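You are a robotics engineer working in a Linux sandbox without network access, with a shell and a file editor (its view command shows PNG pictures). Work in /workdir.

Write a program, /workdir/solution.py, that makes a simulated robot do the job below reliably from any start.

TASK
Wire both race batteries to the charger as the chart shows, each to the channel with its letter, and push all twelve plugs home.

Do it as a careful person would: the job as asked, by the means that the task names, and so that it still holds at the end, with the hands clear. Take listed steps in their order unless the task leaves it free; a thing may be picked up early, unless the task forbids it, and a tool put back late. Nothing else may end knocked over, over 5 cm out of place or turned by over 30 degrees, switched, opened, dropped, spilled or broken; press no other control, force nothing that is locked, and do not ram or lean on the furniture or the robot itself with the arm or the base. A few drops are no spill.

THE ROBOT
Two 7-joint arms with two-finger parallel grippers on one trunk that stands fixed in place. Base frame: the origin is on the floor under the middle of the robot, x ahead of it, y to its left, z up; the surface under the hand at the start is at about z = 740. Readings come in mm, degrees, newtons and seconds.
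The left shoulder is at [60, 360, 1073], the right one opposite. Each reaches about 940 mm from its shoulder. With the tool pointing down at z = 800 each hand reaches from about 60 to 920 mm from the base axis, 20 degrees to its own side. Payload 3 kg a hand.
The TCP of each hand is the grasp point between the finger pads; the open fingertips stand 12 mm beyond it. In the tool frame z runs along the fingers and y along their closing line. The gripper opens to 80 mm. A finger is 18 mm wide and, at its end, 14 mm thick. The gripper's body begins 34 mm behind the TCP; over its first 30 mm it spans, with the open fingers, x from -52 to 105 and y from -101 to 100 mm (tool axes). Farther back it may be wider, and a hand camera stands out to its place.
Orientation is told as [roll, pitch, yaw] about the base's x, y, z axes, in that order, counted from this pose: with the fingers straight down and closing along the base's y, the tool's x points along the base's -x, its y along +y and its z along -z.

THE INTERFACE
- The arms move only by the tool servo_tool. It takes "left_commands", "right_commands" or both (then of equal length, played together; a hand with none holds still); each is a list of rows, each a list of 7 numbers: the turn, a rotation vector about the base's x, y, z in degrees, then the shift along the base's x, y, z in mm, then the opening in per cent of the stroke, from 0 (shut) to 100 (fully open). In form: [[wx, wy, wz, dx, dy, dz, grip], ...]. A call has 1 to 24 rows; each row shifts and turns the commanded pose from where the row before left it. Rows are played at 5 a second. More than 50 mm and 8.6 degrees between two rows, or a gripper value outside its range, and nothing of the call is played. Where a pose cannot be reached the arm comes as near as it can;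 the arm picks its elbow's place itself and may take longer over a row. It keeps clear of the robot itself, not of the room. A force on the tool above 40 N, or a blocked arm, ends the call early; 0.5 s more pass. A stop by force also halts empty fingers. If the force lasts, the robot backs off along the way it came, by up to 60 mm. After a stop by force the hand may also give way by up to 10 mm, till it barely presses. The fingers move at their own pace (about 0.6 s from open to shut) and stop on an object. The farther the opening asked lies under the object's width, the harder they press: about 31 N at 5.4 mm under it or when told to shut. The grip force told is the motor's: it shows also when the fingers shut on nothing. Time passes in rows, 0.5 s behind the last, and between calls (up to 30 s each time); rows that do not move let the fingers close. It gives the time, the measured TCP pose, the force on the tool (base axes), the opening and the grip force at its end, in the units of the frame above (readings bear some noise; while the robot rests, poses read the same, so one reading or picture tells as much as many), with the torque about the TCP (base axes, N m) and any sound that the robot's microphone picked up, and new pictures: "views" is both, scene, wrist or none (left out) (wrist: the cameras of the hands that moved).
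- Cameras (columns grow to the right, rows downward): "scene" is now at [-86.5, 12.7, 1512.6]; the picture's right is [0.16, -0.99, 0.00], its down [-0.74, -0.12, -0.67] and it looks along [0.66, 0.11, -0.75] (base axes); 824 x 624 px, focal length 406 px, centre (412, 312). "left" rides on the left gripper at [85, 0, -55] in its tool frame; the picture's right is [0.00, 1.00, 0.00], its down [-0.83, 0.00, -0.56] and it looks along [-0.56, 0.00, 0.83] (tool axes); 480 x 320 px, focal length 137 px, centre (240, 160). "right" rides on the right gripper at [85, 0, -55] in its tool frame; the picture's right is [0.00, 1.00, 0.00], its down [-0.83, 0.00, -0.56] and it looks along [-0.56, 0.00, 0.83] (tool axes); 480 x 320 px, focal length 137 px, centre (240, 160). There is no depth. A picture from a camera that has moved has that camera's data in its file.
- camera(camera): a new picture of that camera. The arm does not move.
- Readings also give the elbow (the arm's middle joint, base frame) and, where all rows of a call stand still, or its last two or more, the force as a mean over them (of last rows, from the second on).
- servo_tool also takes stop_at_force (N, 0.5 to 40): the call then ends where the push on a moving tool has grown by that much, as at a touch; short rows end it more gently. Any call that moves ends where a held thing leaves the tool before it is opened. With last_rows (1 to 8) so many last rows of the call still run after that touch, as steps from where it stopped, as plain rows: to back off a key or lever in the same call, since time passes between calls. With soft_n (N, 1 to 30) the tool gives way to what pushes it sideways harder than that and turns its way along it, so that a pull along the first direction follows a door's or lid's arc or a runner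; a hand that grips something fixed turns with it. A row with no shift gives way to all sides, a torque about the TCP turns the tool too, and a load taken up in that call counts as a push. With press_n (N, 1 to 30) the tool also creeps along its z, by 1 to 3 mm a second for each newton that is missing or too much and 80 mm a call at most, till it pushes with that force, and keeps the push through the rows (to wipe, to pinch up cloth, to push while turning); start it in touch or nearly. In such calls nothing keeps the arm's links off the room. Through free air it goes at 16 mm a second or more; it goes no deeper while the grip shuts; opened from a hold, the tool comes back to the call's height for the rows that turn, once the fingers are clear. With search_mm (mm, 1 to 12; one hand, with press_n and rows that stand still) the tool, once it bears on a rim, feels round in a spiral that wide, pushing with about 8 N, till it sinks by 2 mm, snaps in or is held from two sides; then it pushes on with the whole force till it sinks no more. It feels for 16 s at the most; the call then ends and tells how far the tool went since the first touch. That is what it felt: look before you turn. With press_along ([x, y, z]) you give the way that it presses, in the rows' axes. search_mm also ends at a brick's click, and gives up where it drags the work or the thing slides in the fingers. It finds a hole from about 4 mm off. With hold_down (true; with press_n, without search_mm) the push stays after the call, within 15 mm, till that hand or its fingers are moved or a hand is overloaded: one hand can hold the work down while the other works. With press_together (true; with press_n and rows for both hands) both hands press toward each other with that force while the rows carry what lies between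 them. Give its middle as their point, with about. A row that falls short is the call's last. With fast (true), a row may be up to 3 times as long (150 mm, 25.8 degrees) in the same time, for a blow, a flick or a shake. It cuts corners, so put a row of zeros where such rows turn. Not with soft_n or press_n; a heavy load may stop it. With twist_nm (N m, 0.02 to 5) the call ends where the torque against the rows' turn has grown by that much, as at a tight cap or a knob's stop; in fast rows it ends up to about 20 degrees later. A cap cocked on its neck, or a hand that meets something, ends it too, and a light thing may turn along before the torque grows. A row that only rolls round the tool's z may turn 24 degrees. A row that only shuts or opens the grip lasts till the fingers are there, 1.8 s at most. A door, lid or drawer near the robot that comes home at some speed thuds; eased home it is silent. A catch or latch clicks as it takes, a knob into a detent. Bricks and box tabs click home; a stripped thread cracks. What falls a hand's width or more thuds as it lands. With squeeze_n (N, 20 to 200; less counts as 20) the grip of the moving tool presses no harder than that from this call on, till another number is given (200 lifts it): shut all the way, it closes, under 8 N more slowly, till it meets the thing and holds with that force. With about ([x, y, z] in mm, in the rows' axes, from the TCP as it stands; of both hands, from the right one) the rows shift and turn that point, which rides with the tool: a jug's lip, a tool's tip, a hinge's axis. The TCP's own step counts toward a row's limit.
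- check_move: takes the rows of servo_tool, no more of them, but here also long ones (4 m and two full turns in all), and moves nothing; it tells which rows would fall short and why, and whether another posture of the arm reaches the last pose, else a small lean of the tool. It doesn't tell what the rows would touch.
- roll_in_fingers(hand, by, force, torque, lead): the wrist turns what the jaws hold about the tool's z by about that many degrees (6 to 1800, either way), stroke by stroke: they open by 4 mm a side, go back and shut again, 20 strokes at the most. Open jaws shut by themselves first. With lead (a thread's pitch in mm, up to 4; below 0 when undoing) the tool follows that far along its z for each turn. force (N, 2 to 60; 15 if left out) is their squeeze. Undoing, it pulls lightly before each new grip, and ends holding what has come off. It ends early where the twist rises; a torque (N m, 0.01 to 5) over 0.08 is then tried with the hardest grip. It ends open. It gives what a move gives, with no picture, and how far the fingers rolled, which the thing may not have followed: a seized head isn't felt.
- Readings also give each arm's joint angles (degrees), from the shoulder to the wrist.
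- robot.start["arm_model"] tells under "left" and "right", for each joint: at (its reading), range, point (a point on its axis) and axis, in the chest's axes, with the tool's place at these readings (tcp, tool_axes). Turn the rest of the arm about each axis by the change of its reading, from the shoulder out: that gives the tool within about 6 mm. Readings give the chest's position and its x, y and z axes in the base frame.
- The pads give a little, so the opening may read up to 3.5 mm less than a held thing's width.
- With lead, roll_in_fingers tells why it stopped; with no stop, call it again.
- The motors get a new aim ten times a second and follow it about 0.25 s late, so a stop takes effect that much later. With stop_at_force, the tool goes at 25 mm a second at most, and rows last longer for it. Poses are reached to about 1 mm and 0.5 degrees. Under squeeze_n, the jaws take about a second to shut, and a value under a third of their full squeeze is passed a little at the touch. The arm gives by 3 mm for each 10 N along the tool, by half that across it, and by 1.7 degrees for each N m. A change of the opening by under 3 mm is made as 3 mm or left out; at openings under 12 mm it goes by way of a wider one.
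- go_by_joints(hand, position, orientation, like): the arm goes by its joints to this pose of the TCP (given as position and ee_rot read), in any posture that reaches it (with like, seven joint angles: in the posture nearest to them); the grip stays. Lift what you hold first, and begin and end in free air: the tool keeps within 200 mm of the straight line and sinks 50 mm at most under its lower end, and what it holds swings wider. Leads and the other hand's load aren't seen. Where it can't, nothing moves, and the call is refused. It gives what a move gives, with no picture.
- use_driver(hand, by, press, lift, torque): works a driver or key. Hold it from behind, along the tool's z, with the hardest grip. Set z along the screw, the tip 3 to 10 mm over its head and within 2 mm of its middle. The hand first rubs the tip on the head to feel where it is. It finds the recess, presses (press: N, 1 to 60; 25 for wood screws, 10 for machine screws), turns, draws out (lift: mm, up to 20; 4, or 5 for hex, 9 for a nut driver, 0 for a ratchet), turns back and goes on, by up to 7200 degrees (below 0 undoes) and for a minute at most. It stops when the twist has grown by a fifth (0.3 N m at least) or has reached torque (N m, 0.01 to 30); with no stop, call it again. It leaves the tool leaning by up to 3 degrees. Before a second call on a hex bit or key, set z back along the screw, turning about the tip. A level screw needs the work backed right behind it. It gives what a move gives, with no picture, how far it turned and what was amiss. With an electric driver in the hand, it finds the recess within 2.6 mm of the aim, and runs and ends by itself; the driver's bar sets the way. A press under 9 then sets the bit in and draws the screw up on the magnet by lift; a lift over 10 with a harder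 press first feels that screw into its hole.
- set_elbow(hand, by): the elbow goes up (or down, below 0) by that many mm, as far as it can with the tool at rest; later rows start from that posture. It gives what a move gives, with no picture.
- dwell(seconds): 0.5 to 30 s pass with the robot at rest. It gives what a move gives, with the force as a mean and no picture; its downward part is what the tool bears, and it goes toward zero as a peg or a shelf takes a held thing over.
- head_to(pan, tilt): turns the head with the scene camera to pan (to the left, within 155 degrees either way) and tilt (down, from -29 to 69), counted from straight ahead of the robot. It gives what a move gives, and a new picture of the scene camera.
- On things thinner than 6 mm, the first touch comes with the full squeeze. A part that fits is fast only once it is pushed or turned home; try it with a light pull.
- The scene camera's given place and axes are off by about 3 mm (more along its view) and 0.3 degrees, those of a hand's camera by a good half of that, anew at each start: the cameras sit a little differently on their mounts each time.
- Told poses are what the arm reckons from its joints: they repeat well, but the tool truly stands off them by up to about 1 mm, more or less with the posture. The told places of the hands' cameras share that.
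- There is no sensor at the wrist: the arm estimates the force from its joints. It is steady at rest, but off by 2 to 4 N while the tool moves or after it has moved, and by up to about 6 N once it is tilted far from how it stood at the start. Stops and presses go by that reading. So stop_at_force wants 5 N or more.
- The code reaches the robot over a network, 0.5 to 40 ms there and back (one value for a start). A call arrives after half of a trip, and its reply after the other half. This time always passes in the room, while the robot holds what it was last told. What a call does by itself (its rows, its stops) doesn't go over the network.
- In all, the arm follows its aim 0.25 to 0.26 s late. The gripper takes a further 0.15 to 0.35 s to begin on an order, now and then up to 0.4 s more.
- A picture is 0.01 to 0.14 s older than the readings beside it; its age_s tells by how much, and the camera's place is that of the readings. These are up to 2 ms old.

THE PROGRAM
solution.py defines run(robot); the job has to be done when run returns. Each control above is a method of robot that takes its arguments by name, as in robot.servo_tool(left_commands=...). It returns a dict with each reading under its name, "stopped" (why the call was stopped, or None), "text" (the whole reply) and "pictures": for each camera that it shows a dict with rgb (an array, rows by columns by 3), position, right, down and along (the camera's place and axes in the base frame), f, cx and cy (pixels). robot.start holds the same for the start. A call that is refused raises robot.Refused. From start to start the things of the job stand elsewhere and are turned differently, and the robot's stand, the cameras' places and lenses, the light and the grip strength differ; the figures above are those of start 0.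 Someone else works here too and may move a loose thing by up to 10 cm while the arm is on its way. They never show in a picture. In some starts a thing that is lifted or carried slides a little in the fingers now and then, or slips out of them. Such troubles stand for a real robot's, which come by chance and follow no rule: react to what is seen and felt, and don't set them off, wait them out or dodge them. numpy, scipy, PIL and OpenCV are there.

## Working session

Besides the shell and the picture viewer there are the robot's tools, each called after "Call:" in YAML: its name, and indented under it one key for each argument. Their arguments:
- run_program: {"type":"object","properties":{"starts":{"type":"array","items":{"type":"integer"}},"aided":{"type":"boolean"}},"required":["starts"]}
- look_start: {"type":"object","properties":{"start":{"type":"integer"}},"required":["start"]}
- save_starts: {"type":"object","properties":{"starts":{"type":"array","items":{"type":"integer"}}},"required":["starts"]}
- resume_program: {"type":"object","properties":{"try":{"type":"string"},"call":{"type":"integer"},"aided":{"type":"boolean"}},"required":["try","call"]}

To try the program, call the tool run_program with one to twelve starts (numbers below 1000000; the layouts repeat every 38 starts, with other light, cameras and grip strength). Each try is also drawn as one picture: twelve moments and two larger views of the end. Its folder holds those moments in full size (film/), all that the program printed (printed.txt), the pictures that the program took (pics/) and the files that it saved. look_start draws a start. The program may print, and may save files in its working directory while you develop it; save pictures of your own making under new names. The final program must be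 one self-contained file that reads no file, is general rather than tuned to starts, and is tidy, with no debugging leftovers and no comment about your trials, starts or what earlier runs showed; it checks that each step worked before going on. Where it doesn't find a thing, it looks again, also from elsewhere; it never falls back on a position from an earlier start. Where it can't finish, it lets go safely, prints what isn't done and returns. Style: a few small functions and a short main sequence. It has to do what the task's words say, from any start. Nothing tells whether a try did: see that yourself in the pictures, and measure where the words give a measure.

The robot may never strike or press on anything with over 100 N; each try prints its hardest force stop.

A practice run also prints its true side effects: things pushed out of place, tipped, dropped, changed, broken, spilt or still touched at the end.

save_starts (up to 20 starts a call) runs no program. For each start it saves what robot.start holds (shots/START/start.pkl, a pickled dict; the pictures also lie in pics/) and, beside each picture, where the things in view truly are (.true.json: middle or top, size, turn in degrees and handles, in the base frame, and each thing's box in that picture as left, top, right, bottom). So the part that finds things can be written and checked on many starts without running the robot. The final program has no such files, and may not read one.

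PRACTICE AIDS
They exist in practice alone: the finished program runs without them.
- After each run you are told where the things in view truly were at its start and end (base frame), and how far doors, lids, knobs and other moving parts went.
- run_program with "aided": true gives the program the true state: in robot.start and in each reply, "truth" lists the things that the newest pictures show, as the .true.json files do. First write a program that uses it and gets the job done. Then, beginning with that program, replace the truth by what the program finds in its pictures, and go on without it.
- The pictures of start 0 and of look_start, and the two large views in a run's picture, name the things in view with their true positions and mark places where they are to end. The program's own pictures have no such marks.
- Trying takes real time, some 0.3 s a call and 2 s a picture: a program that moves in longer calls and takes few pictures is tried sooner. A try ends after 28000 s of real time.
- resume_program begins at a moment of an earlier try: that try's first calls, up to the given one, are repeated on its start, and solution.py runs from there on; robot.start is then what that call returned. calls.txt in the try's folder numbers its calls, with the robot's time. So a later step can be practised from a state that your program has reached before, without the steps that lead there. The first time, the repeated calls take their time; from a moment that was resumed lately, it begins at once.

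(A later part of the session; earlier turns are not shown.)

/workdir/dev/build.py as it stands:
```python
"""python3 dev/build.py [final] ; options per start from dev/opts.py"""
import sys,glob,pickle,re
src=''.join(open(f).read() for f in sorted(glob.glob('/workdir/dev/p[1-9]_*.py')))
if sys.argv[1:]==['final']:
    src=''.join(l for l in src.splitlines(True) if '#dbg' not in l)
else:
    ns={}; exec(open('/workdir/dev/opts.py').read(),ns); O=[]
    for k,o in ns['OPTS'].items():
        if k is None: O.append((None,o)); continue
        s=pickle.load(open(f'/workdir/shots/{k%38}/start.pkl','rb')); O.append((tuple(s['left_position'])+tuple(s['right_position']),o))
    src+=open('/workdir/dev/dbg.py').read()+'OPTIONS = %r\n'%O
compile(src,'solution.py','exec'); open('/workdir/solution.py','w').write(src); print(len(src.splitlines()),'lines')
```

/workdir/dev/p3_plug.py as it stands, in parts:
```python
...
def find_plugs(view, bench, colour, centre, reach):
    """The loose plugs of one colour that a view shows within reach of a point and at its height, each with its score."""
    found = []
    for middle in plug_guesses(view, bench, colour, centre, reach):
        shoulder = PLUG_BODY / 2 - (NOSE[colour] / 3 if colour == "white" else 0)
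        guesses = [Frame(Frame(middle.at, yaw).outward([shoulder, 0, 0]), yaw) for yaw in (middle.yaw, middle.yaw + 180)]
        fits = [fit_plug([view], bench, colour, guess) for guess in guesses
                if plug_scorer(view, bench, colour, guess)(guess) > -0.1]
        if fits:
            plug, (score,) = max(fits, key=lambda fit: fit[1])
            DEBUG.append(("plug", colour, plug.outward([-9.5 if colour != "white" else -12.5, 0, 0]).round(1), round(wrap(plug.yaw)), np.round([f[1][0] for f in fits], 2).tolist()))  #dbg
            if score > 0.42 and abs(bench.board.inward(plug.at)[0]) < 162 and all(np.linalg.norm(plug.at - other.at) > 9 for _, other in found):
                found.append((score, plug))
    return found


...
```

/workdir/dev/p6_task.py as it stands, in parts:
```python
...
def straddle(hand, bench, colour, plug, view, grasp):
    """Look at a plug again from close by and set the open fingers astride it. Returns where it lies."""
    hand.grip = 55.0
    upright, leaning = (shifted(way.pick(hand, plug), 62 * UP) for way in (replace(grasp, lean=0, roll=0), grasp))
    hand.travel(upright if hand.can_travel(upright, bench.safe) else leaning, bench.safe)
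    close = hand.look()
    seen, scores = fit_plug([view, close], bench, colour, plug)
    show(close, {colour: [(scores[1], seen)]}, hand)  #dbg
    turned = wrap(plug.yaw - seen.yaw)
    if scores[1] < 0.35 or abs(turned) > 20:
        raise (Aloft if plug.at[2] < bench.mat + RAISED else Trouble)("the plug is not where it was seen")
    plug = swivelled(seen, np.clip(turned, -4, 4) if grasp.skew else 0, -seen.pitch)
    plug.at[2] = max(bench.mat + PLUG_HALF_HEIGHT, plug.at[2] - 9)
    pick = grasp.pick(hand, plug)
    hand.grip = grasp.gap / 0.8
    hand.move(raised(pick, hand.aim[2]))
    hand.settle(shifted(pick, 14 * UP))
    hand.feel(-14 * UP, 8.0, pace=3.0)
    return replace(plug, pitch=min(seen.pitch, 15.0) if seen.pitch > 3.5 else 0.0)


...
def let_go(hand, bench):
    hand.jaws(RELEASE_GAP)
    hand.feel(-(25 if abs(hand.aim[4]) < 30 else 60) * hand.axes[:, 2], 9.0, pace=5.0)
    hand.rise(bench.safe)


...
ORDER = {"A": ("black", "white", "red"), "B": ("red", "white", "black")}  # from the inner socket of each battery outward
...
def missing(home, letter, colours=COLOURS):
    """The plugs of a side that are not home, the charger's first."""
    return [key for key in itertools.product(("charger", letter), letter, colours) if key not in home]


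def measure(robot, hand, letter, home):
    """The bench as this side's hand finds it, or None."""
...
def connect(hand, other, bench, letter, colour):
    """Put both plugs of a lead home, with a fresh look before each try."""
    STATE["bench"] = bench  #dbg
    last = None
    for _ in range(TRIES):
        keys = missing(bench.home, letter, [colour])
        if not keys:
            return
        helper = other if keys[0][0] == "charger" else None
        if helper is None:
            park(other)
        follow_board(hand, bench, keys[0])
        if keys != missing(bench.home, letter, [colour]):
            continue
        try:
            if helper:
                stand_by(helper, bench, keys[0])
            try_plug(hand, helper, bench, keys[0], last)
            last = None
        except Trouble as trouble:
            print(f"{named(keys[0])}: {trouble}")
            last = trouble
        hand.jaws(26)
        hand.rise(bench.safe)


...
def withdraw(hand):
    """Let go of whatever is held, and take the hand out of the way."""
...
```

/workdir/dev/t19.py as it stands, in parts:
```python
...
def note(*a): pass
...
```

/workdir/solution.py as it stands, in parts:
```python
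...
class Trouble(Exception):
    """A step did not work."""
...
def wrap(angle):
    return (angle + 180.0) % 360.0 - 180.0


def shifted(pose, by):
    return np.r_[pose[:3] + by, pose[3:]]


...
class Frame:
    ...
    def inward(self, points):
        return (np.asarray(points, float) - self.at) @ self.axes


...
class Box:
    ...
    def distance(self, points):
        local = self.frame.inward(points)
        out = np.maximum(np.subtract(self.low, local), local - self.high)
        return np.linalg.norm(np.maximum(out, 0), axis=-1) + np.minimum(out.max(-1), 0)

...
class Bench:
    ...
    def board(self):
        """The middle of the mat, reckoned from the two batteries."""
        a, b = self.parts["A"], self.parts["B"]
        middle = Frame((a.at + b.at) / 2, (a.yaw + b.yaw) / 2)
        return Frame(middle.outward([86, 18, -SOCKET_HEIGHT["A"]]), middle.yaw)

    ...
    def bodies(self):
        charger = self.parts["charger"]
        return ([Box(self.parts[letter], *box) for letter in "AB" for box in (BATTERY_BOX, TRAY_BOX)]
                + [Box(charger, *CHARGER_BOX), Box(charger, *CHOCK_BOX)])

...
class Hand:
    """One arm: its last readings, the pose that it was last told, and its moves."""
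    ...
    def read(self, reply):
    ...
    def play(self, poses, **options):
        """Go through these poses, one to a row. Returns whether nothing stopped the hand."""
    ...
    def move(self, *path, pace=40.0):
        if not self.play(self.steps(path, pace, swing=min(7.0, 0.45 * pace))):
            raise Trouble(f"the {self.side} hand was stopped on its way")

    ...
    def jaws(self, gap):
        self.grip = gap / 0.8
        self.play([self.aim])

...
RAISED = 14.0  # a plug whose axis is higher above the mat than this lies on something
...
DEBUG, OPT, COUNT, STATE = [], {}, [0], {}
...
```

```bash
cd /workdir; python3 - <<'E'
def sub(f,a,b):
    s=open(f).read(); assert s.count(a)==1,(f,a,s.count(a)); open(f,'w').write(s.replace(a,b))
sub('dev/p3_plug.py','''            if score > 0.42 and abs(bench.board.inward(plug.at)[0]) < 162 and all(''','''            borne = plug.at[2] < bench.mat + RAISED or min(box.distance(plug.at) for box in bench.bodies()) < 24
            if score > 0.42 and borne and abs(bench.board.inward(plug.at)[0]) < 162 and all(''')
f='dev/p6_task.py'
sub(f,'''    turned = wrap(plug.yaw - seen.yaw)
    if scores[1] < 0.35 or abs(turned) > 20:
        raise (Aloft if plug.at[2] < bench.mat + RAISED else Trouble)("the plug is not where it was seen")
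''','''    turned, on_mat = wrap(plug.yaw - seen.yaw), plug.at[2] < bench.mat + RAISED
    if scores[1] < (0.35 if on_mat else 0.2) or abs(turned) > 20:
        raise (Aloft if on_mat else Trouble)("the plug is not where it was seen")
''')
sub(f,'''    last = None
    for _ in range(TRIES):
        keys = missing(bench.home, letter, [colour])
        if not keys:
''','''    last, repeats = None, 0
    for _ in range(TRIES):
        keys = missing(bench.home, letter, [colour])
        if not keys or repeats == 3:
''')
sub(f,'''            last = trouble
''','''            last, repeats = trouble, repeats + 1 if str(trouble) == str(last) else 0
''')
sub(f,'''    """Put both plugs of a lead home, with a fresh look before each try."""''','''    """Put both plugs of a lead home, with a fresh look before each try. Gives up where one trouble keeps coming back."""''')
E
cat > dev/inject.py <<'E'
_droops, _line_up = droops, line_up
def line_up(hand, bench, key, seat):
    _line_up(hand, bench, key, seat)
    todo = OPT['faults'].get(key[2], '')
    STATE['fake'] = False
    if todo[:1] == ('c' if key[0] == 'charger' else 'b'):
        OPT['faults'][key[2]] = ''
        note('INJECT', key, todo)
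        if todo[1] == 's':
            STATE['fake'] = True
            return
        if todo[0] == 'b':
            hand.move(shifted(hand.aim, np.r_[OPT['off'], -6.0]), pace=3.0)
        hand.jaws(16); hand.play([hand.aim] * 4)
        let_go(hand, bench)
        raise Trouble('it was dropped')
def droops(view, plug):
    return _droops(view, plug) or STATE['fake']
def _run(robot):
    hands, home = {"A": Hand(robot, "left"), "B": Hand(robot, "right")}, set()
    for hand in hands.values():
        withdraw(hand)
    letter = OPT['side']; other = 'AB'.replace(letter, '')
    bench = measure(robot, hands[letter], letter, home)
    for colour in ORDER[letter]:
        connect(hands[letter], hands[other], bench, letter, colour)
        if missing(home, letter, [colour]): break
    withdraw(hands[other]); withdraw(hands[letter])
    print('not home:', missing(home, letter))
TRIES = 11
E
cat > dev/opts.py <<'E'
def o(side,b,w,r,off=(0,0)): return dict(side=side,faults=dict(black=b,white=w,red=r),off=off)
OPTS={0:o('A','cs','cs','cs'),1:o('B','cs','cs','cs'),2:o('A','cs','cs','cs'),3:o('B','cs','cs','cs'),
4:o('A','bd','bd','bd',(5,3)),5:o('B','bd','bd','bd',(-5,3)),6:o('A','bs','bd','bd',(-3,-6)),7:o('B','bd','bd','bs',(3,-6)),
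8:o('A','cd','cd','cd'),9:o('B','cd','cd','cd'),10:o('A','bd','cs','bs',(0,6)),11:o('B','cs','bs','bd',(0,6))}
E
python3 dev/build.py; cat dev/inject.py >> solution.py; python3 -c "
import ast;ast.parse(open('/workdir/solution.py').read())"; python3 dev/t19.py | head -5; python3 -m pyflakes solution.py 2>/dev/null | head; ls shots | wc -l
```

```text
1433 lines
12 [] [array([ 21., -59.,  32.])]
13 [(np.float64(0.53), [-88.0, -159.0, 30.0], -133)] [array([ -88., -158.,   30.])]
14 [] [array([ 21., -59.,  32.])]
[ -88.  -158.9   28.8] 230.03640553266396 13.624626974640861 [np.float64(0.5188116071412595), np.float64(0.25401103705344685)]
Grasp(lean=-15, flip=True, roll=0, skew=0, back=0) [ -60.  -220.     5.5] -64.4733033183316 True
38
```

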